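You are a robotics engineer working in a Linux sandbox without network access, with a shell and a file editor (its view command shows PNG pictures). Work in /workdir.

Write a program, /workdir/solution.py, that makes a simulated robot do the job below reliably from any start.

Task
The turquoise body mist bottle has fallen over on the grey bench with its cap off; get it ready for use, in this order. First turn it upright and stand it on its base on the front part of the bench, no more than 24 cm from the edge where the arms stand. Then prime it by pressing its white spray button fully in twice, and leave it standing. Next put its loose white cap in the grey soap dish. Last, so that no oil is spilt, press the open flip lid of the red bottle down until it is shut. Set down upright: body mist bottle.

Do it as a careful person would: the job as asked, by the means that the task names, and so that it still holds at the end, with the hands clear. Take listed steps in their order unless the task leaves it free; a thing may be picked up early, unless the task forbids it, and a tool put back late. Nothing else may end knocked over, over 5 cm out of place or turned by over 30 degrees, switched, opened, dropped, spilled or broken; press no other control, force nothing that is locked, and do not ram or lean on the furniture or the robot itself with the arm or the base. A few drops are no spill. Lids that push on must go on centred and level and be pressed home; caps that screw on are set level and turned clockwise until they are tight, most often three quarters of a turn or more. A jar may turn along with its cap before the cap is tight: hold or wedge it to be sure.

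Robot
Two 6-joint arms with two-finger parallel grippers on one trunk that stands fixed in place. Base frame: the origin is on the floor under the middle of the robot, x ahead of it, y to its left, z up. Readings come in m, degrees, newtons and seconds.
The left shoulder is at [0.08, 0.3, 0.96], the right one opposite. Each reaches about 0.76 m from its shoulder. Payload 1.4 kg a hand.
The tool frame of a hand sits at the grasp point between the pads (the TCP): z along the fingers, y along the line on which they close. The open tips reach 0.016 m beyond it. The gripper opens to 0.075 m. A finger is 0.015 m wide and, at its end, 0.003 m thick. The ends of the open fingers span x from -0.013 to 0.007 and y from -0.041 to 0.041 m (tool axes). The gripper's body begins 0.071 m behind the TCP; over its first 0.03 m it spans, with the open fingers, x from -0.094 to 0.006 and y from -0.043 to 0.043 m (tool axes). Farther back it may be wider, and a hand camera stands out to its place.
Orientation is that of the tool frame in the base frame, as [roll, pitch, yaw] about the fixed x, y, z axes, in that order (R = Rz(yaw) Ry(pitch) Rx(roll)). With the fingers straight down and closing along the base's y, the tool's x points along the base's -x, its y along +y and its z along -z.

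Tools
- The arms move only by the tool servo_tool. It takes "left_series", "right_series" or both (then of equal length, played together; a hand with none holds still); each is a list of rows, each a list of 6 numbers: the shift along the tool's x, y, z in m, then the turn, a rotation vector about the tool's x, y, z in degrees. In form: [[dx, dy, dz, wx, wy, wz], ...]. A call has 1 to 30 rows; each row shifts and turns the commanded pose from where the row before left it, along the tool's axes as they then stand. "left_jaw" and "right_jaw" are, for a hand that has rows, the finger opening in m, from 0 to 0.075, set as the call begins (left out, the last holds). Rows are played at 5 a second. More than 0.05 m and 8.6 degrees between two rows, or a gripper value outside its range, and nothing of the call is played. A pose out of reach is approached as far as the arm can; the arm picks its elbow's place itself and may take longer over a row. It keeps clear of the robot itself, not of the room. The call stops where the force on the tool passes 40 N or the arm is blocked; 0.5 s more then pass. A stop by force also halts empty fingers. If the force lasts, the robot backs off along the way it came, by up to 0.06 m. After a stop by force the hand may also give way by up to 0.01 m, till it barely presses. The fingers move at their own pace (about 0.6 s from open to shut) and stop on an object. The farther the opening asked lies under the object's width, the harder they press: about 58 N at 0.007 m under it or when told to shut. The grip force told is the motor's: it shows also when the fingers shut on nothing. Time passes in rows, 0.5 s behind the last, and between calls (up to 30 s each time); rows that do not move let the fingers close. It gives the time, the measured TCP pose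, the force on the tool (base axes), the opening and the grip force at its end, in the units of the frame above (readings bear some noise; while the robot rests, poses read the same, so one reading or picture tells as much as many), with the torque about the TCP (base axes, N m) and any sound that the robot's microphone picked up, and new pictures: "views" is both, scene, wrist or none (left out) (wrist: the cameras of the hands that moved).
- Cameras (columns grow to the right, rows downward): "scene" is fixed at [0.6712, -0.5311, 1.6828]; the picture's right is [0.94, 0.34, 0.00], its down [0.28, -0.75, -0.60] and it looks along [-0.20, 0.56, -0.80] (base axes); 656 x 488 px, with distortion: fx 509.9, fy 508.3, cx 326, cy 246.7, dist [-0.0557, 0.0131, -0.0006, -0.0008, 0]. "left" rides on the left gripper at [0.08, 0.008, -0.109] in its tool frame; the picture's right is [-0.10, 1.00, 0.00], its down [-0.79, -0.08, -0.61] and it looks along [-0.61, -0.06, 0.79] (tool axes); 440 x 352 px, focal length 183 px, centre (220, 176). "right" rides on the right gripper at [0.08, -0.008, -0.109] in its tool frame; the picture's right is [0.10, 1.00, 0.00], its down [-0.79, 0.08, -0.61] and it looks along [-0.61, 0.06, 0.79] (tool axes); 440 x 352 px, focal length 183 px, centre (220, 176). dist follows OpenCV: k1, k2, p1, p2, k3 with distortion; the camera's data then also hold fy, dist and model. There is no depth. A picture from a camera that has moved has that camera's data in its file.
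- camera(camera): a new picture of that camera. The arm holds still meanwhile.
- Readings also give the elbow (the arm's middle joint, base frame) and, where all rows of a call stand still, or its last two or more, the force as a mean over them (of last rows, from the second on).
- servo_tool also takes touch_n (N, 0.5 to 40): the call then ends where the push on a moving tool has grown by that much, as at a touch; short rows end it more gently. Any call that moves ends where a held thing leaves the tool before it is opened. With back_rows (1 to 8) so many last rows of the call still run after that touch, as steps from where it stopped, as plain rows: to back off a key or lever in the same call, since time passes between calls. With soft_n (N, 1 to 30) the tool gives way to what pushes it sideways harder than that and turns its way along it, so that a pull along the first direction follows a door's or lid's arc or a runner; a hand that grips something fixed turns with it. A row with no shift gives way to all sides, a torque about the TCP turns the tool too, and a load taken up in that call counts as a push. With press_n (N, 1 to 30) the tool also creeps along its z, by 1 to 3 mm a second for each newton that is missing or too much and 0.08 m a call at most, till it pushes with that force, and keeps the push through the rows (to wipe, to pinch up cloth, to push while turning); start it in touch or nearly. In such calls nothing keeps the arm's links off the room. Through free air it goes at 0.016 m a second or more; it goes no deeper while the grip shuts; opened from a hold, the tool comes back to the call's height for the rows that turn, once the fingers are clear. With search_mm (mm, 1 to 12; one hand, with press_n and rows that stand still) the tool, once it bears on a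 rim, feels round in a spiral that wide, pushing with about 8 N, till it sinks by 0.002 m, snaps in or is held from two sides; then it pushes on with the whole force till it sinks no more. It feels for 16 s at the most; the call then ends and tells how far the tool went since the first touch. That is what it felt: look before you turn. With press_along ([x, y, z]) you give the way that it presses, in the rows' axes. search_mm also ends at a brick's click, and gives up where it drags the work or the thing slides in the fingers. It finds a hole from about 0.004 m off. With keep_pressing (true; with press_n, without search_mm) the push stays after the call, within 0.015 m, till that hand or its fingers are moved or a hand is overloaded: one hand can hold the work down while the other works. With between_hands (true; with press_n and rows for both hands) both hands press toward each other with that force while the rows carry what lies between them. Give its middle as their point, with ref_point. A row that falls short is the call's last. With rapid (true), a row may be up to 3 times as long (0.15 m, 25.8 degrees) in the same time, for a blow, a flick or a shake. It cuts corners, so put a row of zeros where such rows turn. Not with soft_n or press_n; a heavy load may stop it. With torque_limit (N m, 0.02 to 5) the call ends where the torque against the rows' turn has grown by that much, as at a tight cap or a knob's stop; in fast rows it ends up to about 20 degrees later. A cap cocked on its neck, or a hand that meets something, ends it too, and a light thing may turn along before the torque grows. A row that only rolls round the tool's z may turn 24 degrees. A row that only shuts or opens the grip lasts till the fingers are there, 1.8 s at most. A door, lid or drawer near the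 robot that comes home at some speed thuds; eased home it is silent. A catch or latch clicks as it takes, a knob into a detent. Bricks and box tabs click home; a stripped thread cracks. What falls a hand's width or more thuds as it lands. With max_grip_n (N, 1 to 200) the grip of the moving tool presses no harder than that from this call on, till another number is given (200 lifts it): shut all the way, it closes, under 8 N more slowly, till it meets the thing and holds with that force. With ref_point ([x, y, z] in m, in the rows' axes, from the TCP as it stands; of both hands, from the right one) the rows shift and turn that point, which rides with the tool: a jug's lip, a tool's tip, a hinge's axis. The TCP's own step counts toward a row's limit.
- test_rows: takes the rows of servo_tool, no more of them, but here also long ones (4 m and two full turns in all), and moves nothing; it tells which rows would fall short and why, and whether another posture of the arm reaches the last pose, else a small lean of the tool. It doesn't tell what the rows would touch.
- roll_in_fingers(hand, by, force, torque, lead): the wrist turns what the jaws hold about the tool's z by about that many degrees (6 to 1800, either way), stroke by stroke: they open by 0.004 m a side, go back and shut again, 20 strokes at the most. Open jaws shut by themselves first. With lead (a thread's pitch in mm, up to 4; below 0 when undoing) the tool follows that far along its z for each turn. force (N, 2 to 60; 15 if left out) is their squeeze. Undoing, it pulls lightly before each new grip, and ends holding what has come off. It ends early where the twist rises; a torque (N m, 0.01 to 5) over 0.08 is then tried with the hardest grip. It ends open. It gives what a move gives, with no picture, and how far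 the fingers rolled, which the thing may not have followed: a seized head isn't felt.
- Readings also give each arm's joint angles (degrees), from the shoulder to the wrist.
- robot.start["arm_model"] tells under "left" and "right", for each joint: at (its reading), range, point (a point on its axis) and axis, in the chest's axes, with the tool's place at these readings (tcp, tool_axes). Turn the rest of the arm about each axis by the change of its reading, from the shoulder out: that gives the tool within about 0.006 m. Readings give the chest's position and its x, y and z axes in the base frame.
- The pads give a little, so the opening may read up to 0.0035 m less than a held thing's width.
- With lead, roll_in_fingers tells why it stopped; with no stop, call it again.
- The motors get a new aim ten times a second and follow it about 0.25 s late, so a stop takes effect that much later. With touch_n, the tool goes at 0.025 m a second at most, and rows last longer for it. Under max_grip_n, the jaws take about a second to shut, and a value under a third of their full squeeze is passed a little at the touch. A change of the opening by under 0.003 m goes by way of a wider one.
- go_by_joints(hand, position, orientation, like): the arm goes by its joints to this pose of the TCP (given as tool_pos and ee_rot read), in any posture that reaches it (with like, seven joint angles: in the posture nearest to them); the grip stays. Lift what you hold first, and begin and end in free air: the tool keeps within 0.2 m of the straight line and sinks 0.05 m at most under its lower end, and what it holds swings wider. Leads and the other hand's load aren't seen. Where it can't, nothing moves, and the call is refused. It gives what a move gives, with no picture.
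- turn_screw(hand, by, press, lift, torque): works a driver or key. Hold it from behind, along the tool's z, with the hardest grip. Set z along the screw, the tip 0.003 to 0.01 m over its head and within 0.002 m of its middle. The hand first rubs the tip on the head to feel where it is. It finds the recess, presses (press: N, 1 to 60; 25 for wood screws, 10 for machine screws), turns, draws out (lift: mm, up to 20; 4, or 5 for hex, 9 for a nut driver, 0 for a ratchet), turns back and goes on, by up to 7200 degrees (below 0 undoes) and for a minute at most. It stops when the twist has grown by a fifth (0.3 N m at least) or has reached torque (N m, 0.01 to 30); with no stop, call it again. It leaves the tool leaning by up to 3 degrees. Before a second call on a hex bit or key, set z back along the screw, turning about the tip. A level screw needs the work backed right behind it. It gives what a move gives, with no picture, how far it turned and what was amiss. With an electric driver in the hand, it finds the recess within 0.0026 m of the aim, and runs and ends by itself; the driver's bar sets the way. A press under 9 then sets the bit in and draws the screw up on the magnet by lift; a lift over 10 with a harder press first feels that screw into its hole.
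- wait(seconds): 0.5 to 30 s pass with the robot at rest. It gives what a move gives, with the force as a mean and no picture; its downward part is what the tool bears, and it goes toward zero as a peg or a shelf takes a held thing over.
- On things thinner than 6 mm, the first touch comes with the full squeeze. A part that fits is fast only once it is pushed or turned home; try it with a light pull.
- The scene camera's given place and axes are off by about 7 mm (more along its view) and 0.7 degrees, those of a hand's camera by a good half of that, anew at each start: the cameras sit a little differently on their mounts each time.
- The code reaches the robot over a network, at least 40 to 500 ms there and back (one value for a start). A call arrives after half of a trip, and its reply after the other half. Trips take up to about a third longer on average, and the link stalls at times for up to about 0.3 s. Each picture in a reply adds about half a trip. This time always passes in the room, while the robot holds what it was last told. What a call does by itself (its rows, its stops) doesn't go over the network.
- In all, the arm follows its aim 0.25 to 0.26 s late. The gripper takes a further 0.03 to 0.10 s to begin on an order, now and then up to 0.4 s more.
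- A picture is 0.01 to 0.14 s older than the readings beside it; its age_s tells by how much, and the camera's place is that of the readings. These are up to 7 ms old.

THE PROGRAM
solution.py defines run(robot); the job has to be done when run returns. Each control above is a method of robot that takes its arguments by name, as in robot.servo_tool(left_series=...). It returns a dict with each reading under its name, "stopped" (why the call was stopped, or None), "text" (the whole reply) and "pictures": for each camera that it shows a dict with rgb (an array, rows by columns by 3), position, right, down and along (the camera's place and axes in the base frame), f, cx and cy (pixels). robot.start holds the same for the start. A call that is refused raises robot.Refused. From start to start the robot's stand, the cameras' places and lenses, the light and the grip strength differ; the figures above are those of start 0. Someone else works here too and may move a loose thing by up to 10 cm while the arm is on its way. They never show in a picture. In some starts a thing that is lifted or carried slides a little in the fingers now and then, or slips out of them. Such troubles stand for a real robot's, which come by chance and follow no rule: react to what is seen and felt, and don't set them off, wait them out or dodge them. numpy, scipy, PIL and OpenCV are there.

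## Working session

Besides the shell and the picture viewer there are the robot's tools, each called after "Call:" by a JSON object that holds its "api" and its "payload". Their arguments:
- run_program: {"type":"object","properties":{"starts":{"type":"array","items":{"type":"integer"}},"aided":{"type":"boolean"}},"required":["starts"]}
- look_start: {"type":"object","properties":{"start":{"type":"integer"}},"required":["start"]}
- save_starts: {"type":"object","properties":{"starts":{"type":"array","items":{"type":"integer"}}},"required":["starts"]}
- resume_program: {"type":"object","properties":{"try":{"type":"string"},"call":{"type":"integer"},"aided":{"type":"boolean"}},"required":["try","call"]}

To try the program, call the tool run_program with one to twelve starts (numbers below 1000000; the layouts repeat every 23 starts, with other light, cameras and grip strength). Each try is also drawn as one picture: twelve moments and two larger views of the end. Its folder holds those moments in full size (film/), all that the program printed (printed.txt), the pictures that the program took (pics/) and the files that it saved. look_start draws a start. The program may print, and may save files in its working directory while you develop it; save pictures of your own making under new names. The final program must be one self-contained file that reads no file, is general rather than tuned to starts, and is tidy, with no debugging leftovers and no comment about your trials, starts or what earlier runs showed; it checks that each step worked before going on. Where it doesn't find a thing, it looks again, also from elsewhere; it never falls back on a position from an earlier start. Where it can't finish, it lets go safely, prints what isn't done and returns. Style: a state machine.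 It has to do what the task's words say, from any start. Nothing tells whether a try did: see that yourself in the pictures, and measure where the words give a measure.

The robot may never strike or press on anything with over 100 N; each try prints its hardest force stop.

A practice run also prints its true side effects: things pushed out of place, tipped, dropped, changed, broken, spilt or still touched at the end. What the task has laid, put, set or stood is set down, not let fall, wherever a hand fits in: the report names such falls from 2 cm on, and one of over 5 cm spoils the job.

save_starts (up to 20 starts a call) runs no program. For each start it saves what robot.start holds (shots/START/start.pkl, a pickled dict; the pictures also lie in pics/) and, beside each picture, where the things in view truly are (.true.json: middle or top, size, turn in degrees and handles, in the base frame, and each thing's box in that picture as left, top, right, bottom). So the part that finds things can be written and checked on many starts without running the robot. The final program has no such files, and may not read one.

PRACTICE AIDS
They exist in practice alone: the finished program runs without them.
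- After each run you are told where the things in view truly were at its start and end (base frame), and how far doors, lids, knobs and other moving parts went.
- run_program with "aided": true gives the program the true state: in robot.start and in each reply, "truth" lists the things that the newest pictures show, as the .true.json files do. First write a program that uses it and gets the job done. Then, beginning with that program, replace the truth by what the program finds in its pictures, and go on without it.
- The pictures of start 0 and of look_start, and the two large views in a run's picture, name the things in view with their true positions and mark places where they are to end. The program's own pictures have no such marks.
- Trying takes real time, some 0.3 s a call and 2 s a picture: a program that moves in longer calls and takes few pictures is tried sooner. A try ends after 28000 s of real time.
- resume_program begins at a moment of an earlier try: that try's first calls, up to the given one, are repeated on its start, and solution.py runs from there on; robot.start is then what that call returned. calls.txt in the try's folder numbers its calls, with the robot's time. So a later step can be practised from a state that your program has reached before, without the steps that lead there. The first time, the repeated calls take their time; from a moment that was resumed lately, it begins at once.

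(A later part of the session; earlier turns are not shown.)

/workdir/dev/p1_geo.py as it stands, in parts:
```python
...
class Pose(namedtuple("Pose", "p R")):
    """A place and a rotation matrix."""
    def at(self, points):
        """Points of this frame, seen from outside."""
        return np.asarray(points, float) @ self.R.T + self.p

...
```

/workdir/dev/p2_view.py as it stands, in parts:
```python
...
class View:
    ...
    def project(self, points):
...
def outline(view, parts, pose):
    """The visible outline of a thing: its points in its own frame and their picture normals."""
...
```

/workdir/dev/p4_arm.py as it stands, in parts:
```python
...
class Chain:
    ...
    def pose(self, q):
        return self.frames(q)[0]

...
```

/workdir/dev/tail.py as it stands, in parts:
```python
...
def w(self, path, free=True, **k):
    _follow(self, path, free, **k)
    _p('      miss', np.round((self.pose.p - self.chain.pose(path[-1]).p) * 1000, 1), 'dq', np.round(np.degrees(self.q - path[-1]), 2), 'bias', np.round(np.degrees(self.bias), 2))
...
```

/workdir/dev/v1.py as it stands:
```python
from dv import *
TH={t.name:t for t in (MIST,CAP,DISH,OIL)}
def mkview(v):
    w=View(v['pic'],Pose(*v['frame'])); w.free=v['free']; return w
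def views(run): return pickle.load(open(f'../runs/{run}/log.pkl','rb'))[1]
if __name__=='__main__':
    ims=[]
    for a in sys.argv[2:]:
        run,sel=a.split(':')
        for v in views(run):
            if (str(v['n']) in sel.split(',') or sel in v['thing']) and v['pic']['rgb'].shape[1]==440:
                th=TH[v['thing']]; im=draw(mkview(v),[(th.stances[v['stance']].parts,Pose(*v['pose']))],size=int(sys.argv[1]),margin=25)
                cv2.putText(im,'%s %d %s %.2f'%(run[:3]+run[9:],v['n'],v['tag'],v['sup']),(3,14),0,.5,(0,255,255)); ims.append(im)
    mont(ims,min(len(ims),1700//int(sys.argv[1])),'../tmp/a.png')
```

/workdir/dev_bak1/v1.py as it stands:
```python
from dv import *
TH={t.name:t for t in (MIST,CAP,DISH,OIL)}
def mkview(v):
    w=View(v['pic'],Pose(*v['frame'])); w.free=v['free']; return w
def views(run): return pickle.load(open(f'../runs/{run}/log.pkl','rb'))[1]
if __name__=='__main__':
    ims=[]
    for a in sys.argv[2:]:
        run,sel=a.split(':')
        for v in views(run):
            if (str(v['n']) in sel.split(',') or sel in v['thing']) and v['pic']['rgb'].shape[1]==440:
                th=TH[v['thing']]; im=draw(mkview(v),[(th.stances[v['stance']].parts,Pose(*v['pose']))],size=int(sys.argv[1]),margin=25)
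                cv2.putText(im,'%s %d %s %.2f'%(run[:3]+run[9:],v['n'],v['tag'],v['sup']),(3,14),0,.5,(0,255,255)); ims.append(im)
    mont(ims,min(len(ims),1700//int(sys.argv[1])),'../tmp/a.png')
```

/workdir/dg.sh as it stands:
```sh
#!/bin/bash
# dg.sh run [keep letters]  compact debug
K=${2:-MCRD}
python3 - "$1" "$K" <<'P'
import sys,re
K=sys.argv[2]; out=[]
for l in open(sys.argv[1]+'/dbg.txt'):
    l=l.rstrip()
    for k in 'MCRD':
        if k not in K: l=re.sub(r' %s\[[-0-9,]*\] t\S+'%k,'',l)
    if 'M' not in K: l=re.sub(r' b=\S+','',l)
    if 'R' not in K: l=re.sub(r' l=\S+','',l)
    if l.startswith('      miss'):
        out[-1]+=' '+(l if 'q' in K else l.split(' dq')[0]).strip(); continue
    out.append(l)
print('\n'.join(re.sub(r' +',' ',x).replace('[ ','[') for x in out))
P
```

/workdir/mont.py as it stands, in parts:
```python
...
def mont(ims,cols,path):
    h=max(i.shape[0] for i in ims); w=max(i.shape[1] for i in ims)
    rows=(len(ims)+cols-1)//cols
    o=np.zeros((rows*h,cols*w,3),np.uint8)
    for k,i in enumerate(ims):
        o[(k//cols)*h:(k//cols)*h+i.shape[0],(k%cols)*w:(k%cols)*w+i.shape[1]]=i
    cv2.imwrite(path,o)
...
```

```bash
cd /workdir && ./dg.sh runs/012_start0 MCR | cut -c1-200 | sed -n 1,150p
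```

```text
 1 t3 begin/glide l n11 [338.2 329.8 929.6] g74.9 | M[549,180,872] t90 C[570,-160,874] t0 R[670,-60,932] t0 b=-0.0 l=60.0 miss [-1.8 -0.2 -0.4]
 2 t6 begin/glide r n11 [339.1 -329.4 929.1] g74.9 | M[549,180,872] t90 C[570,-160,874] t0 R[670,-60,932] t0 b=-0.0 l=60.0 miss [-0.9 0.6 -0.9]
 search body mist bottle st1 sup0.90 seen1.00 p[633. 176. 871.] tilt89.8 az-180 err[3.4 -4.6 -0.3]
 search red bottle st1 sup0.79 seen1.00 p[673. -65. 851.] tilt0.2 az-1 err[2.6 -5. 0.3]
 search soap dish st0 sup0.67 seen1.00 p[672. -255. 849.] tilt0.1 az1 err[2.5 -4.5 -0.8]
 search cap st0 sup0.71 seen1.00 p[573. -165. 850.] tilt0.1 az0 err[2.7 -4.9 0.5]
 4 t14 pick_mist/take/travel l n22 [508.6 175.1 948.4] g74.9 | M[549,180,872] t90 C[570,-160,874] t0 R[670,-60,932] t0 b=-0.0 l=60.0 miss [1.9 0. 2. ]
 track body mist bottle st1 sup0.80 seen0.86 p[633. 178. 874.] tilt90.8 az179 err[3.3 0. 0.7]
 6 t17 pick_mist/take/glide l n5 [504.3 180.3 943.9] g74.9 | M[549,180,872] t90 C[570,-160,874] t0 R[670,-60,932] t0 b=-0.0 l=60.0 miss [-1.4 -0.7 -2.3]
 7 t20 pick_mist/take/glide l n11 [536.5 180.1 910.1] g74.9 | M[549,180,872] t90 C[570,-160,874] t0 R[670,-60,932] t0 b=-0.0 l=60.0 miss [1.7 -0.3 4. ]
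 8 t22 pick_mist/take/settle l n10 [533.3 181.2 904.1] g74.9 | M[549,180,872] t90 C[570,-160,874] t0 R[670,-60,932] t0 b=-0.0 l=60.0 miss [-1.5 0.8 -2. ]
 track body mist bottle st1 sup0.68 seen0.87 p[633. 180. 874.] tilt90.9 az179 err[2.7 1.1 1.1]
 10 t25 pick_mist/take/glide l n9 [557. 180.8 873.3] g74.9 | M[549,180,872] t90 C[570,-160,874] t0 R[670,-60,932] t0 b=-0.0 l=60.0 miss [-0.6 -0.2 -0.9]
 11 t27 pick_mist/take/grip l n6 [558.3 180.6 874.1] g43.8 | M[549,180,872] t90 C[570,-160,874] t0 R[670,-60,932] t0 b=-0.0 l=60.0
 12 t30 pick_mist/take/glide l n8 [552.8 182.4 886. ] g43.8 | M[543,182,883] t88 C[570,-160,874] t0 R[670,-60,932] t0 b=-0.0 l=60.0 miss [-5.5 1.8 -13.1]
 13 t32 pick_mist/take/settle l n10 [557.8 181. 898.6] g43.8 | M[548,183,896] t90 C[570,-160,874] t0 R[670,-60,932] t0 b=-0.0 l=60.0 miss [-0.5 0.4 -0.5]
 14 t40 stand_mist/set_mist_down/carry l n30 [553.1 259.9 965.3] g43.8 | M[554,262,975] t7 C[570,-160,874] t0 R[670,-60,932] t0 b=-0.0 l=60.0
 15 t42 stand_mist/set_mist_down/carry l n8 [558.3 273.5 964.5] g43.8 | M[560,276,974] t2 C[570,-160,874] t0 R[670,-60,932] t0 b=-0.0 l=60.0 miss [3. 3.4 2.6]
 held body mist bottle st1 sup0.49 seen0.68 p[560. 276. 889.] tilt2.7 az-94 err[-0.7 -4. -4.3]
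 slid [0.4 -0.2 0.7] swung 0.5
 17 t44 stand_mist/set_mist_down/lower_onto/glide l n7 [552.6 271.1 945.9] g43.8 | M[554,274,955] t3 C[570,-160,874] t0 R[670,-60,932] t0 b=-0.0 l=60.0 miss [-1.7 -0.1 -3.1]
 18 t47 stand_mist/set_mist_down/lower_onto/settle l n10 [556.6 271.8 949.6] g43.8 | M[558,277,959] t2 C[570,-160,874] t0 R[670,-60,932] t0 b=-0.0 l=60.0 miss [2.3 0.6 0.6]
 19 t48 stand_mist/set_mist_down/lower_onto/lower/glide l n5 [555.9 271.1 946.1] g43.8 | M[558,277,956] t2 C[570,-160,874] t0 R[670,-60,932] t0 b=-0.0 l=60.0 miss [-0.7 -0.7 1.5]
 20 t50 stand_mist/set_mist_down/lower_onto/lower/glide l n5 [555.6 272.8 941.3] g43.8 | M[558,277,951] t3 C[570,-160,874] t0 R[670,-60,932] t0 b=-0.0 l=60.0 miss [-1. 1. 1.7]
 21 t52 stand_mist/set_mist_down/lower_onto/lower/glide l n5 [556.6 271.3 937.6] g43.8 | M[558,277,947] t2 C[570,-160,874] t0 R[670,-60,932] t0 b=-0.0 l=60.0 miss [-0. -0.5 3. ]
 22 t53 stand_mist/set_mist_down/lower_onto/lower/glide l n5 [555.6 272.6 932.1] g43.8 | M[557,277,942] t2 C[570,-160,874] t0 R[670,-60,932] t0 b=-0.0 l=60.0 miss [-1. 0.8 2.5]
 23 t55 stand_mist/set_mist_down/lower_onto/lower/glide l n5 [556.6 271.2 929.1] g43.8 | M[558,277,939] t2 C[570,-160,874] t0 R[670,-60,932] t0 b=-0.0 l=60.0 miss [-0. -0.6 4.5]
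 24 t56 stand_mist/set_mist_down/lower_onto/lower/glide l n5 [556.6 273. 921.8] g43.8 | M[558,277,932] t2 C[570,-160,874] t0 R[670,-60,932] t0 b=-0.0 l=60.0 miss [-0. 1.2 2.2]
 25 t58 stand_mist/set_mist_down/lower_onto/lower/glide l n5 [558.2 271. 921.8] g43.8 | M[560,277,932] t2 C[570,-160,874] t0 R[670,-60,932] t0 b=-0.0 l=60.0 miss [1.6 -0.8 7.2]
 held body mist bottle st1 sup0.61 seen0.68 p[561. 269. 847.] tilt1.2 az159 err[-0.6 -7.2 -4.3]
 slid [0.2 -0.1 -0.8] swung 0.5
 27 t61 stand_mist/set_mist_down/let_go/grip l n6 [558.3 271.5 921.9] g74.9 | M[560,273,931] t0 C[570,-160,874] t0 R[670,-60,932] t0 b=-0.0 l=60.0
 28 t64 stand_mist/set_mist_down/let_go/draw_back l n14 [540.8 316.1 976.8] g74.9 | M[560,273,931] t0 C[570,-160,874] t0 R[670,-60,932] t0 b=-0.0 l=60.0 miss [0.7 -1.8 11.5]
 29 t71 review/park/travel l n30 [341.1 327.4 929.8] g74.9 | M[560,273,931] t0 C[570,-160,874] t0 R[670,-60,932] t0 b=-0.0 l=60.0
 30 t72 review/park/travel l n2 [341.1 327.7 929.9] g74.9 | M[560,273,931] t0 C[570,-160,874] t0 R[670,-60,932] t0 b=-0.0 l=60.0 miss [1.1 -2.3 -0.1]
 search body mist bottle st0 sup0.75 seen1.00 p[564. 269. 849.] tilt0.4 az-0 err[3.2 -4.4 -1.4]
 search red bottle st1 sup0.78 seen1.00 p[673. -65. 851.] tilt0.3 az-1 err[2.6 -5. 0.2]
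 search soap dish st0 sup0.66 seen1.00 p[672. -255. 849.] tilt0.1 az2 err[2.3 -4.5 -0.8]
 search cap st0 sup0.71 seen1.00 p[573. -165. 850.] tilt0.2 az-0 err[2.8 -4.9 0.6]
 32 t78 prime/travel l n21 [519.2 273.2 1113. ] g0.0 | M[560,273,931] t0 C[570,-160,874] t0 R[670,-60,932] t0 b=-0.0 l=60.0 miss [0.3 2.3 -0.8]
 track body mist bottle st0 sup0.67 seen0.86 p[561. 280. 848.] tilt3.0 az0 err[3. 3.8 -2.2]
 34 t82 prime/glide l n10 [561.9 270.7 1065.3] g0.0 | M[560,273,931] t0 C[570,-160,874] t0 R[670,-60,932] t0 b=-0.0 l=60.0 miss [-1. -1.4 1.8]
 track body mist bottle st0 sup0.66 seen0.78 p[559. 282. 849.] tilt3.3 az0 err[1.9 5. -1.3]
 36 t84 prime/glide l n8 [562.4 273. 1049.4] g0.0 | M[560,273,931] t0 C[570,-160,874] t0 R[670,-60,932] t0 b=-0.0 l=60.0 miss [0.5 -0.5 -3.9]
 37 t87 prime/settle l n10 [560.8 273. 1053.8] g0.0 | M[560,273,931] t0 C[570,-160,874] t0 R[670,-60,932] t0 b=-0.0 l=60.0 miss [-1.1 -0.5 0.5]
 38 t89 prime/glide l n8 [563.4 273.6 1048.8] g0.0 | M[560,273,931] t0 C[570,-160,874] t0 R[670,-60,932] t0 b=-0.0 l=60.0 miss [1.8 -0.2 2.5]
 39 t90 prime/press_button/push l n4 [562. 273.4 1045.8] g0.0 | M[560,273,931] t0 C[570,-160,874] t0 R[670,-60,932] t0 b=0.001 l=60.0
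 40 t92 prime/press_button/push l n4 [559.8 273.6 1043.2] g0.0 click | M[559,273,931] t0 C[570,-160,874] t0 R[670,-60,932] t0 b=0.0026 l=60.0
 41 t93 prime/press_button/push l n4 [558.8 274. 1040.3] g0.0 | M[559,273,931] t0 C[570,-160,874] t0 R[670,-60,932] t0 b=0.0046 l=60.0
 42 t94 prime/press_button/push l n4 [559.3 274. 1039. ] g0.0 | M[560,273,931] t0 C[570,-160,874] t0 R[670,-60,932] t0 b=0.005 l=60.0
 43 t96 prime/press_button/push l n4 [558.9 273.5 1038.8] g0.0 | M[559,273,931] t0 C[570,-160,874] t0 R[670,-60,932] t0 b=0.005 l=60.0
 44 t98 prime/press_button l n5 [562.6 274.3 1049.4] g0.0 | M[560,273,931] t0 C[570,-160,874] t0 R[670,-60,932] t0 b=-0.0 l=60.0
 45 t100 prime/draw_back l n7 [563.4 273.3 1069.4] g0.0 | M[560,273,931] t0 C[570,-160,874] t0 R[670,-60,932] t0 b=-0.0 l=60.0 miss [0.8 -1. 2. ]
 track body mist bottle st0 sup0.62 seen0.75 p[560. 281. 849.] tilt3.0 az0 err[2.1 4.7 -1.3]
 search body mist bottle st0 sup0.62 seen0.75 p[560. 281. 849.] tilt3.0 az0 err[2.1 4.7 -1.3]
 47 t103 prime/glide l n9 [561.4 273. 1051.1] g0.0 | M[560,273,931] t0 C[570,-160,874] t0 R[670,-60,932] t0 b=-0.0 l=60.0 miss [0.1 -0.4 -2.3]
 48 t105 prime/settle l n10 [560.4 272.6 1053.3] g0.0 | M[560,273,931] t0 C[570,-160,874] t0 R[670,-60,932] t0 b=-0.0 l=60.0 miss [-0.9 -0.8 -0.1]
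 49 t108 prime/glide l n8 [562.1 273.7 1049. ] g0.0 | M[560,273,931] t0 C[570,-160,874] t0 R[670,-60,932] t0 b=-0.0 l=60.0 miss [1. 0. 2.6]
 50 t109 prime/press_button/push l n4 [560.6 273.7 1046.6] g0.0 | M[560,273,931] t0 C[570,-160,874] t0 R[670,-60,932] t0 b=0.0006 l=60.0
 51 t110 prime/press_button/push l n4 [558.8 273.3 1043.1] g0.0 click | M[559,273,931] t0 C[570,-160,874] t0 R[670,-60,932] t0 b=0.0028 l=60.0
 52 t112 prime/press_button/push l n4 [558.6 273.5 1039.8] g0.0 | M[559,273,931] t0 C[570,-160,874] t0 R[670,-60,932] t0 b=0.0048 l=60.0
 53 t113 prime/press_button/push l n4 [558.2 273.5 1039.1] g0.0 | M[559,273,931] t0 C[570,-160,874] t0 R[670,-60,932] t0 b=0.005 l=60.0
 54 t115 prime/press_button l n4 [561. 274.3 1051.9] g0.0 | M[559,273,931] t0 C[570,-160,874] t0 R[670,-60,932] t0 b=-0.0 l=60.0
 55 t117 prime/draw_back l n7 [560.7 273.7 1072. ] g0.0 | M[559,273,931] t0 C[570,-160,874] t0 R[670,-60,932] t0 b=-0.0 l=60.0 miss [-0.3 -0.6 2.1]
 56 t122 review/park/travel l n21 [343.9 330.1 933.6] g0.0 | M[559,273,931] t0 C[570,-160,874] t0 R[670,-60,932] t0 b=-0.0 l=60.0 miss [3.9 0.1 3.6]
 search body mist bottle st0 sup0.74 seen1.00 p[563. 269. 849.] tilt0.3 az-0 err[3.9 -4.3 -1.4]
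 search red bottle st1 sup0.79 seen1.00 p[673. -65. 851.] tilt0.3 az-1 err[2.6 -4.9 0.1]
 search soap dish st0 sup0.66 seen1.00 p[672. -255. 849.] tilt0.0 az1 err[2.3 -4.6 -0.5]
 search cap st0 sup0.72 seen1.00 p[573. -165. 850.] tilt0.1 az-0 err[2.7 -4.9 0.6]
 58 t128 pick_cap/take/travel r n21 [507.3 -147.6 942.5] g64.0 | M[559,273,931] t0 C[570,-160,874] t0 R[670,-60,932] t0 b=-0.0 l=60.0 miss [1.1 -0.8 1.6]
 track cap st0 sup0.75 seen1.00 p[569. -163. 841.] tilt2.3 az-0 err[-0.9 -1.6 -8.7]
 60 t131 pick_cap/take/glide r n6 [500.9 -140.1 933.1] g64.0 | M[559,273,931] t0 C[570,-160,874] t0 R[670,-60,932] t0 b=-0.0 l=60.0 miss [-0.5 0. 0. ]
 61 t134 pick_cap/take/glide r n11 [537.7 -151.7 896.8] g64.0 | M[559,273,931] t0 C[570,-160,874] t0 R[670,-60,932] t0 b=-0.0 l=60.0 miss [-2.1 0.4 -2.6]
 62 t136 pick_cap/take/settle r n10 [541.6 -151.4 900.7] g64.0 | M[559,273,931] t0 C[570,-160,874] t0 R[670,-60,932] t0 b=-0.0 l=60.0 miss [1.8 0.7 1.3]
 track cap st0 sup0.77 seen1.00 p[572. -166. 842.] tilt2.6 az-0 err[2. -4.8 -7.2]
 64 t139 pick_cap/take/glide r n10 [570.9 -164.1 874.8] g64.0 | M[559,273,931] t0 C[570,-160,874] t0 R[670,-60,932] t0 b=-0.0 l=60.0 miss [-1.1 0.3 -0.5]
 65 t143 pick_cap/take/grip r n6 [572. -165.1 874.9] g32.3 | M[559,273,931] t0 C[570,-161,875] t0 R[670,-60,932] t0 b=-0.0 l=60.0
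 66 t145 pick_cap/take/glide r n8 [570.9 -165.4 895.3] g32.3 | M[559,273,931] t0 C[569,-161,895] t0 R[670,-60,932] t0 b=-0.0 l=60.0 miss [-1.1 -0.3 -4.6]
 67 t149 place_cap/carry r n14 [668.6 -256.4 928.2] g32.3 | M[559,273,931] t0 C[666,-253,927] t3 R[670,-60,932] t0 b=-0.0 l=60.0 miss [-1.8 -2.3 3. ]
 track soap dish st0 sup0.50 seen1.00 p[678. -258. 839.] tilt2.5 az3 err[8.8 -7.3 -11.3]
 search soap dish st0 sup0.26 seen0.94 p[666. -250. 849.] tilt1.5 az21 err[-4.1 0.8 -0.9]
 held cap st0 sup0.54 seen0.56 p[670. -256. 897.] tilt1.7 az-0 err[4.4 -3.6 -6. ]
 slid [-0.5 0.4 -0.7] swung 2.0
 69 t153 place_cap/lower_onto/glide r n10 [677.6 -255.5 897.7] g32.3 | M[559,273,931] t0 C[676,-253,897] t3 R[670,-60,932] t0 b=-0.0 l=60.0 miss [2. 0.6 3.3]
 70 t155 place_cap/lower_onto/settle r n10 [674.7 -255.9 892. ] g32.3 | M[559,273,931] t0 C[673,-254,891] t3 R[670,-60,932] t0 b=-0.0 l=60.0 miss [-0.9 0.2 -2.4]
 71 t158 place_cap/lower_onto/settle r n10 [677.6 -257.1 896.3] g32.3 | M[559,273,931] t0 C[676,-256,896] t3 R[670,-60,932] t0 b=-0.0 l=60.0 miss [2. -1. 1.9]
 72 t160 place_cap/lower_onto/settle r n10 [675.2 -255.7 892.7] g32.3 | M[559,273,931] t0 C[673,-254,892] t3 R[670,-60,932] t0 b=-0.0 l=60.0 miss [-0.4 0.4 -1.7]
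 73 t162 place_cap/lower_onto/lower/glide r n5 [674.9 -255.7 891.1] g32.3 | M[559,273,931] t0 C[673,-255,891] t3 R[670,-60,932] t0 b=-0.0 l=60.0 miss [-0.3 0. 0.9]
 74 t164 place_cap/lower_onto/lower/glide r n5 [675.4 -256.6 891. ] g32.3 | M[559,273,931] t0 C[674,-254,891] t3 R[670,-60,932] t0 b=-0.0 l=60.0 miss [0.2 -0.9 3.3]
 75 t166 place_cap/let_go/grip r n6 [675.6 -256.8 890.9] g64.3 | M[559,273,931] t0 C[680,-254,889] t6 R[670,-60,932] t0 b=-0.0 l=60.0
 76 t169 place_cap/let_go/draw_back r n13 [631.4 -244.5 936. ] g64.3 | M[559,273,931] t0 C[680,-254,889] t6 R[670,-60,932] t0 b=-0.0 l=60.0 miss [1.2 0.2 -2.3]
 77 t173 review/park/travel r n17 [338. -329.1 932.1] g64.3 | M[559,273,931] t0 C[680,-254,889] t6 R[670,-60,932] t0 b=-0.0 l=60.0 miss [-2. 0.9 2.1]
 search body mist bottle st0 sup0.74 seen1.00 p[563. 269. 849.] tilt0.4 az-0 err[3.9 -4.3 -1.4]
 search red bottle st1 sup0.78 seen1.00 p[673. -65. 851.] tilt0.3 az-1 err[2.6 -5. 0.2]
 search soap dish st0 sup0.52 seen1.00 p[673. -255. 849.] tilt0.1 az0 err[3. -4.7 -1.1]
 search cap st0 sup0.64 seen1.00 p[685. -256. 851.] tilt0.2 az-0 err[5.2 -1.7 -13.8]
 79 t182 shut_lid/travel l n30 [591.2 83.8 1081. ] g0.0 | M[559,273,931] t0 C[680,-254,889] t6 R[670,-60,932] t0 b=-0.0 l=60.0
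 80 t185 shut_lid/travel l n13 [600.4 15.8 1074.6] g0.0 | M[559,273,931] t0 C[680,-254,889] t6 R[670,-60,932] t0 b=-0.0 l=60.0 miss [-1. -0.6 -3.3]
 track red bottle st1 sup0.71 seen0.61 p[678. -58. 852.] tilt2.1 az4 err[7.5 -0.9 1.8]
 82 t188 shut_lid/glide l n10 [636.6 -2.7 1073.4] g0.0 | M[559,273,931] t0 C[680,-254,889] t6 R[670,-60,932] t0 b=-0.0 l=60.0 miss [0.6 2.3 -0.6]
 track red bottle st1 sup0.63 seen0.58 p[677. -59. 852.] tilt1.7 az5 err[6.4 -1.4 1.9]
 84 t191 shut_lid/glide l n8 [658.4 -19.6 1069.1] g0.0 | M[559,273,931] t0 C[680,-254,889] t6 R[670,-60,932] t0 b=-0.0 l=60.0 miss [-0.7 0. 0.6]
 track red bottle st1 sup0.68 seen0.57 p[676. -59. 853.] tilt1.6 az4 err[5.2 -1.2 2.3]
 86 t194 shut_lid/glide l n8 [660.6 -23.7 1056.9] g0.0 | M[559,273,931] t0 C[680,-254,889] t6 R[670,-60,932] t0 b=-0.0 l=60.0 miss [1.3 1. 0.2]
 87 t197 shut_lid/glide l n13 [662.1 -55.3 1051.8] g0.0 | M[559,273,931] t0 C[680,-254,889] t6 R[671,-68,932] t5 b=-0.0 l=57.5 miss [0.6 0.2 1.9]
 88 t200 shut_lid/glide l n12 [662. -55. 1036.7] g0.0 | M[559,273,931] t0 C[680,-254,889] t6 R[672,-73,933] t9 b=-0.0 l=60.0 miss [0.4 0.1 -0.8]
 89 t201 shut_lid/push l n4 [655.8 -52.2 998.3] g0.0 | M[559,273,931] t0 C[680,-254,889] t6 R[672,-70,933] t7 b=-0.0 l=59.9
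 90 t202 shut_lid l n2 [660.7 -54.7 1011.7] g0.0 | M[559,273,931] t0 C[680,-254,889] t6 R[672,-71,933] t8 b=-0.0 l=59.6
 91 t204 shut_lid/draw_back l n8 [660.7 -55.4 1036.4] g0.0 | M[559,273,931] t0 C[680,-254,889] t6 R[672,-73,933] t9 b=-0.0 l=54.6 miss [-0. -0.7 -5.3]
 92 t208 shut_lid/draw_back l n12 [618.9 -31.2 1040.5] g0.0 | M[559,273,931] t0 C[680,-254,889] t6 R[670,-59,932] t0 b=-0.0 l=53.7 miss [0.5 -1. -4.6]
 94 t214 review/park/travel l n30 [432.4 285.4 932.3] g0.0 | M[559,273,931] t0 C[680,-254,889] t6 R[670,-59,932] t0 b=-0.0 l=53.7
 95 t217 review/park/travel l n11 [338.8 327.9 930.9] g0.0 | M[559,273,931] t0 C[680,-254,889] t6 R[670,-59,932] t0 b=-0.0 l=53.7 miss [-1.2 -2.1 0.9]
 search body mist bottle st0 sup0.74 seen1.00 p[563. 269. 849.] tilt0.4 az-0 err[3.9 -4.2 -1.4]
 search red bottle st1 sup0.73 seen1.00 p[672. -65. 851.] tilt0.2 az1 err[2.3 -5.8 0.2]
 search soap dish st0 sup0.50 seen1.00 p[673. -255. 849.] tilt0.1 az1 err[3. -4.7 -0.9]
 search cap st0 sup0.65 seen1.00 p[685. -256. 851.] tilt0.2 az-0 err[5.2 -1.7 -13.8]
 97 t225 shut_lid/travel r n30 [593.9 -64.7 1073.8] g0.0 | M[559,273,931] t0 C[680,-254,889] t6 R[670,-59,932] t0 b=-0.0 l=53.7
 98 t226 shut_lid/travel r n3 [594.1 -59.9 1078.1] g0.0 | M[559,273,931] t0 C[680,-254,889] t6 R[670,-59,932] t0 b=-0.0 l=53.7 miss [0.8 -2.7 -0. ]
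 track red bottle st1 sup0.41 seen0.55 p[692. -61. 841.] tilt1.0 az-5 err[22. -0.8 -9.8]
 search red bottle st1 sup0.74 seen1.00 p[673. -65. 851.] tilt0.2 az1 err[2.4 -5.9 0.3]
!! shut_lid: the red bottle is not where it was seen
101 t230 recover/draw_back r n11 [559.1 -72.6 1110.1] g0.0 | M[559,273,931] t0 C[680,-254,889] t6 R[670,-59,932] t0 b=-0.0 l=53.7 miss [1.8 1.3 -0.1]
102 t237 review/park/travel r n30 [339. -328.3 930.8] g0.0 | M[559,273,931] t0 C[680,-254,889] t6 R[670,-59,932] t0 b=-0.0 l=53.7
103 t238 review/park/travel r n1 [338.9 -328.3 930.8] g0.0 | M[559,273,931] t0 C[680,-254,889] t6 R[670,-59,932] t0 b=-0.0 l=53.7 miss [-1.1 1.7 0.8]
 search body mist bottle st0 sup0.75 seen1.00 p[563. 269. 849.] tilt0.3 az-0 err[4. -4.6 -1.3]
 search red bottle st1 sup0.73 seen1.00 p[673. -65. 851.] tilt0.2 az1 err[2.4 -5.8 0.1]
 search soap dish st0 sup0.52 seen1.00 p[673. -255. 849.] tilt0.1 az1 err[3.2 -4.8 -1.1]
 search cap st0 sup0.68 seen1.00 p[686. -256. 851.] tilt0.3 az-0 err[5.4 -2.1 -13.8]
105 t246 shut_lid/travel l n30 [587. 91.6 1077.3] g0.0 | M[559,273,931] t0 C[680,-254,889] t6 R[670,-59,932] t0 b=-0.0 l=53.7
106 t249 shut_lid/travel l n14 [599.5 13.9 1079.1] g0.0 | M[559,273,931] t0 C[680,-254,889] t6 R[670,-59,932] t0 b=-0.0 l=53.7 miss [-0.1 -1.8 1. ]
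 track red bottle st1 sup0.71 seen0.59 p[677. -56. 852.] tilt3.9 az8 err[8.5 -2.4 1.4]
108 t253 shut_lid/glide l n10 [637.2 -10. 1074.9] g0.0 | M[559,273,931] t0 C[680,-254,889] t6 R[670,-59,932] t0 b=-0.0 l=53.7 miss [-0.4 -0.5 0.3]
 track red bottle st1 sup0.65 seen0.57 p[676. -57. 852.] tilt3.6 az11 err[8. -3.2 1.7]
110 t255 shut_lid/glide l n8 [660.5 -24.5 1070.4] g0.0 | M[559,273,931] t0 C[680,-254,889] t6 R[670,-59,932] t0 b=-0.0 l=53.7 miss [-0.4 0.4 0.9]
 track red bottle st1 sup0.67 seen0.56 p[676. -58. 852.] tilt3.0 az9 err[6.3 -3.1 1.8]
112 t258 shut_lid/glide l n8 [659.5 -29.3 1057. ] g0.0 | M[559,273,931] t0 C[680,-254,889] t6 R[670,-59,932] t0 b=-0.0 l=53.7 miss [0.5 -0.4 -0. ]
113 t261 shut_lid/glide l n12 [665. -58.3 1050.4] g0.0 | M[559,273,931] t0 C[680,-254,889] t6 R[671,-67,932] t6 b=-0.0 l=48.9 miss [0.9 0.8 1. ]
114 t264 shut_lid/glide l n11 [663.8 -59.9 1038.7] g0.0 | M[559,273,931] t0 C[680,-254,889] t6 R[673,-73,933] t10 b=-0.0 l=49.1 miss [-0.2 -1.4 1.7]
115 t265 shut_lid/push l n4 [657. -56.6 1010.2] g0.0 | M[559,273,931] t0 C[680,-254,889] t6 R[672,-70,933] t7 b=-0.0 l=48.9
116 t266 shut_lid l n2 [661. -59.8 1024.9] g0.0 | M[559,273,931] t0 C[680,-254,889] t6 R[672,-73,933] t10 b=-0.0 l=48.4
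117 t268 shut_lid/draw_back l n8 [661. -60.3 1050.4] g0.0 | M[559,273,931] t0 C[704,-277,885] t66 R[689,-165,883] t78 b=-0.0 l=148.5 miss [-0. -0.5 -4.5]
118 t272 shut_lid/draw_back l n12 [619.1 -35.7 1054.5] g0.0 | M[559,273,931] t0 C[704,-277,885] t66 R[689,-165,883] t78 b=-0.0 l=148.5 miss [0.4 -0.6 -4.6]
120 t278 review/park/travel l n30 [451.6 278.1 936.4] g0.0 | M[559,273,931] t0 C[704,-277,885] t66 R[689,-165,883] t78 b=-0.0 l=148.5
121 t281 review/park/travel l n10 [340.3 330.8 931.3] g0.0 | M[559,273,931] t0 C[704,-277,885] t66 R[689,-165,883] t78 b=-0.0 l=148.5 miss [0.3 0.8 1.3]
 search body mist bottle st0 sup0.75 seen1.00 p[563. 269. 849.] tilt0.3 az-0 err[3.9 -4.4 -1.4]
 search red bottle st1 sup0.29 seen1.00 p[686. -191. 850.] tilt0.6 az124 err[-3.6 -25.8 48.4]
 search soap dish st0 sup0.49 seen1.00 p[673. -255. 849.] tilt0.1 az3 err[3.5 -4.5 -0.9]
 search cap st1 sup0.77 seen1.00 p[707. -300. 867.] tilt90.1 az88 err[3.8 1.5 -18.3]
123 t285 shut_lid/need/travel l n16 [399.3 225. 1052.8] g0.0 | M[559,273,931] t0 C[704,-277,885] t66 R[689,-165,883] t78 b=-0.0 l=148.5 miss [-0.7 5. -7.2]
 search red bottle st0 sup0.10 seen0.46 p[613. -62. 851.] tilt0.4 az101 err[-76. 102.3 49.6]
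```

View /workdir/runs/012_start0/film.png

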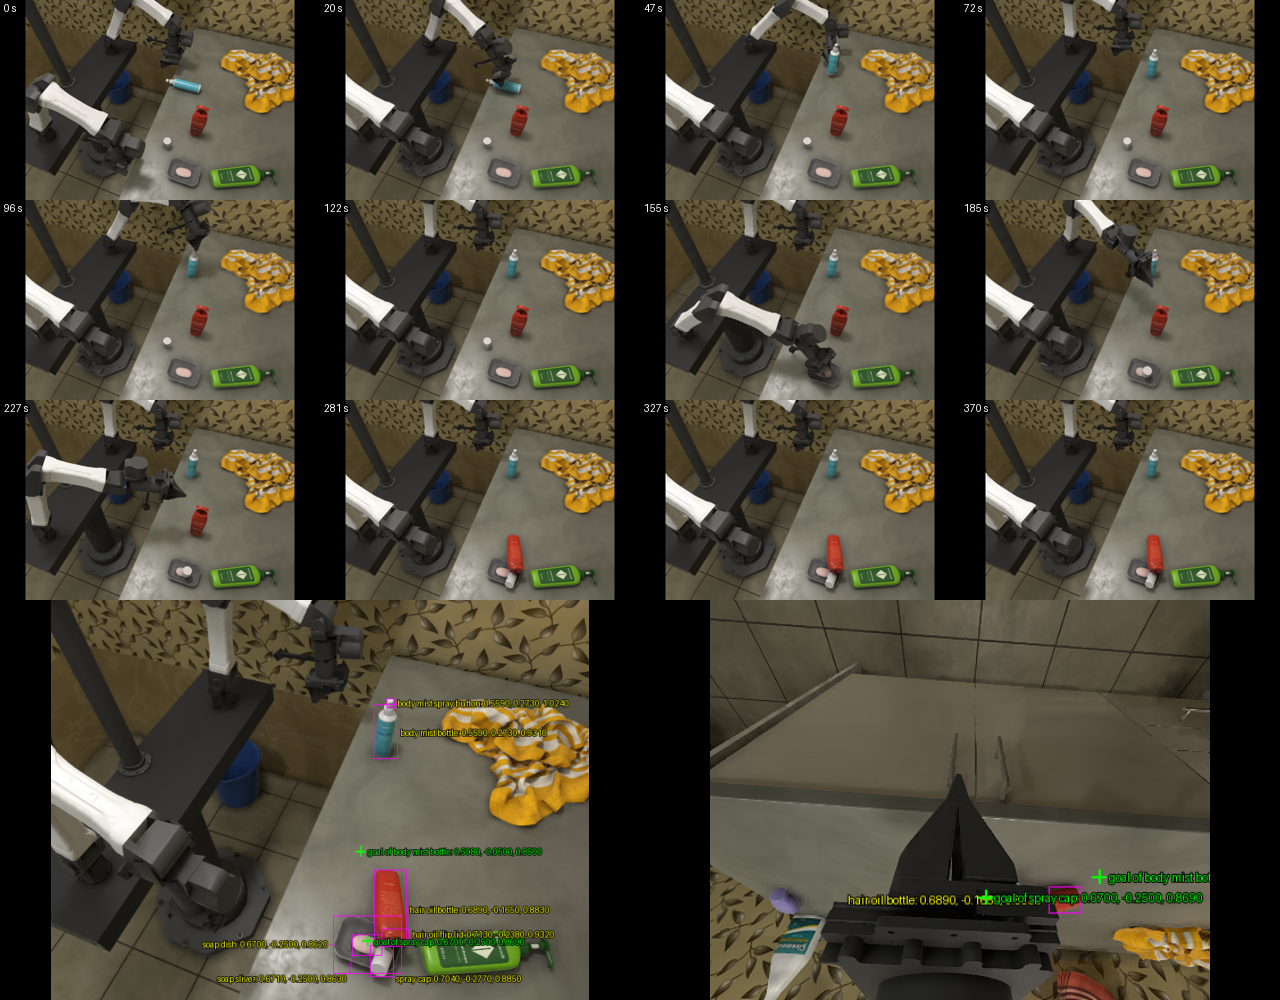

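```bash
cd /workdir/dev && cat > v5.py <<'E'
from v1 import *
ims=[]
for a in sys.argv[1:]:
    run,sel=a.split(':'); done=set()
    for v in views(run):
        if str(v['n']) in sel.split(',') and v['n'] not in done and v['pic']['rgb'].shape[1]==440:
            done.add(v['n']); w=mkview(v); th=TH[v['thing']]; pose=Pose(*v['pose'])
            im=(255*np.clip(w.rgb[...,::-1]/255,0,1)**.7).astype(np.uint8).copy()
            l=outline(w,th.stances[v['stance']].parts,pose)
            for u in w.project(pose.at(l.points)): cv2.circle(im,tuple(int(round(x)) for x in u),0,(0,255,0),-1)
            cv2.putText(im,'%s %d %s %.2f'%(run[:3]+run[9:],v['n'],v['tag'],v['sup']),(3,14),0,.5,(0,255,255)); ims.append(im)
mont(ims,min(4,len(ims)),'../tmp/a.png')
E
python3 v5.py 012_start0:81,83,85,99; cd ..; ./dg.sh runs/012_start1 M | cut -c1-200 | sed -n 25,48p
```

```text
 21 t50 stand_mist/set_mist_down/lower_onto/lower/glide l n5 [604. 359.9 930.8] g44.1 | M[606,361,935] t2 b=-0.0 miss [0.6 1.2 2.5]
 22 t52 stand_mist/set_mist_down/lower_onto/lower/glide l n5 [603.9 358. 927.5] g44.1 | M[606,361,932] t2 b=-0.0 miss [0.5 -0.7 4.2]
 23 t54 stand_mist/set_mist_down/lower_onto/lower/glide l n5 [605.2 360.6 926.6] g44.1 | M[607,361,931] t1 b=-0.0 miss [1.8 1.9 8.3]
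 held body mist bottle st1 sup0.65 seen0.70 p[607. 362. 851.] tilt1.3 az171 err[-1.4 1.6 0.7]
 slid [-0.2 -0.1 -0.9] swung 0.6
 25 t56 stand_mist/set_mist_down/let_go/grip l n6 [605.8 360.3 925.8] g75.0 | M[607,362,931] t0 b=-0.0
 26 t60 stand_mist/set_mist_down/let_go/draw_back l n14 [590.8 315.5 982.6] g75.0 | M[607,362,931] t0 b=-0.0 miss [1.9 1.8 12.9]
 27 t66 review/park/travel l n30 [376.7 357.1 939.5] g75.0 | M[607,362,931] t0 b=-0.0
 28 t70 review/park/travel l n14 [341.6 331.2 929.5] g75.0 | M[607,362,931] t0 b=-0.0 miss [1.6 1.2 -0.5]
 search body mist bottle st0 sup0.80 seen1.00 p[587. 373. 850.] tilt0.7 az-0 err[-19.3 11. -0.3]
 search red bottle st1 sup0.74 seen1.00 p[704. -3. 849.] tilt0.9 az1 err[-14.7 7.1 -1.5]
 search soap dish st0 sup0.65 seen1.00 p[707. -195. 849.] tilt0.2 az-0 err[-13.2 5.3 -1.4]
 search cap st0 sup0.69 seen1.00 p[606. -105. 851.] tilt0.4 az-0 err[-14.2 5.4 1.1]
 30 t76 prime/travel l n22 [540.8 367.3 1112.5] g0.0 | M[607,362,931] t0 b=-0.0 miss [-0.7 0.3 0.1]
 track body mist bottle st0 sup0.72 seen0.92 p[608. 365. 850.] tilt0.5 az-0 err[2.2 2.7 -0.1]
!! prime: the left arm cannot reach that far
 32 t82 review/park/travel l n23 [337.1 328.8 927.1] g0.0 | M[607,362,931] t0 b=-0.0 miss [-2.9 -1.2 -2.9]
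 search body mist bottle st0 sup0.80 seen1.00 p[587. 373. 850.] tilt0.7 az-0 err[-19.4 11.1 -0.4]
 search red bottle st1 sup0.74 seen1.00 p[704. -3. 849.] tilt0.8 az2 err[-14.5 6.9 -1.4]
 search soap dish st0 sup0.66 seen1.00 p[707. -195. 849.] tilt0.2 az-0 err[-13.2 5.4 -1.1]
 search cap st0 sup0.68 seen1.00 p[605. -104. 850.] tilt0.4 az0 err[-14.4 5.6 0.9]
 34 t88 prime/travel l n23 [541.4 368.1 1109.9] g0.0 | M[607,362,931] t0 b=-0.0 miss [0. 1. -2.4]
 track body mist bottle st0 sup0.72 seen0.93 p[608. 365. 850.] tilt0.7 az-0 err[1.9 3.1 -0.3]
!! prime: the left arm cannot reach that far
```

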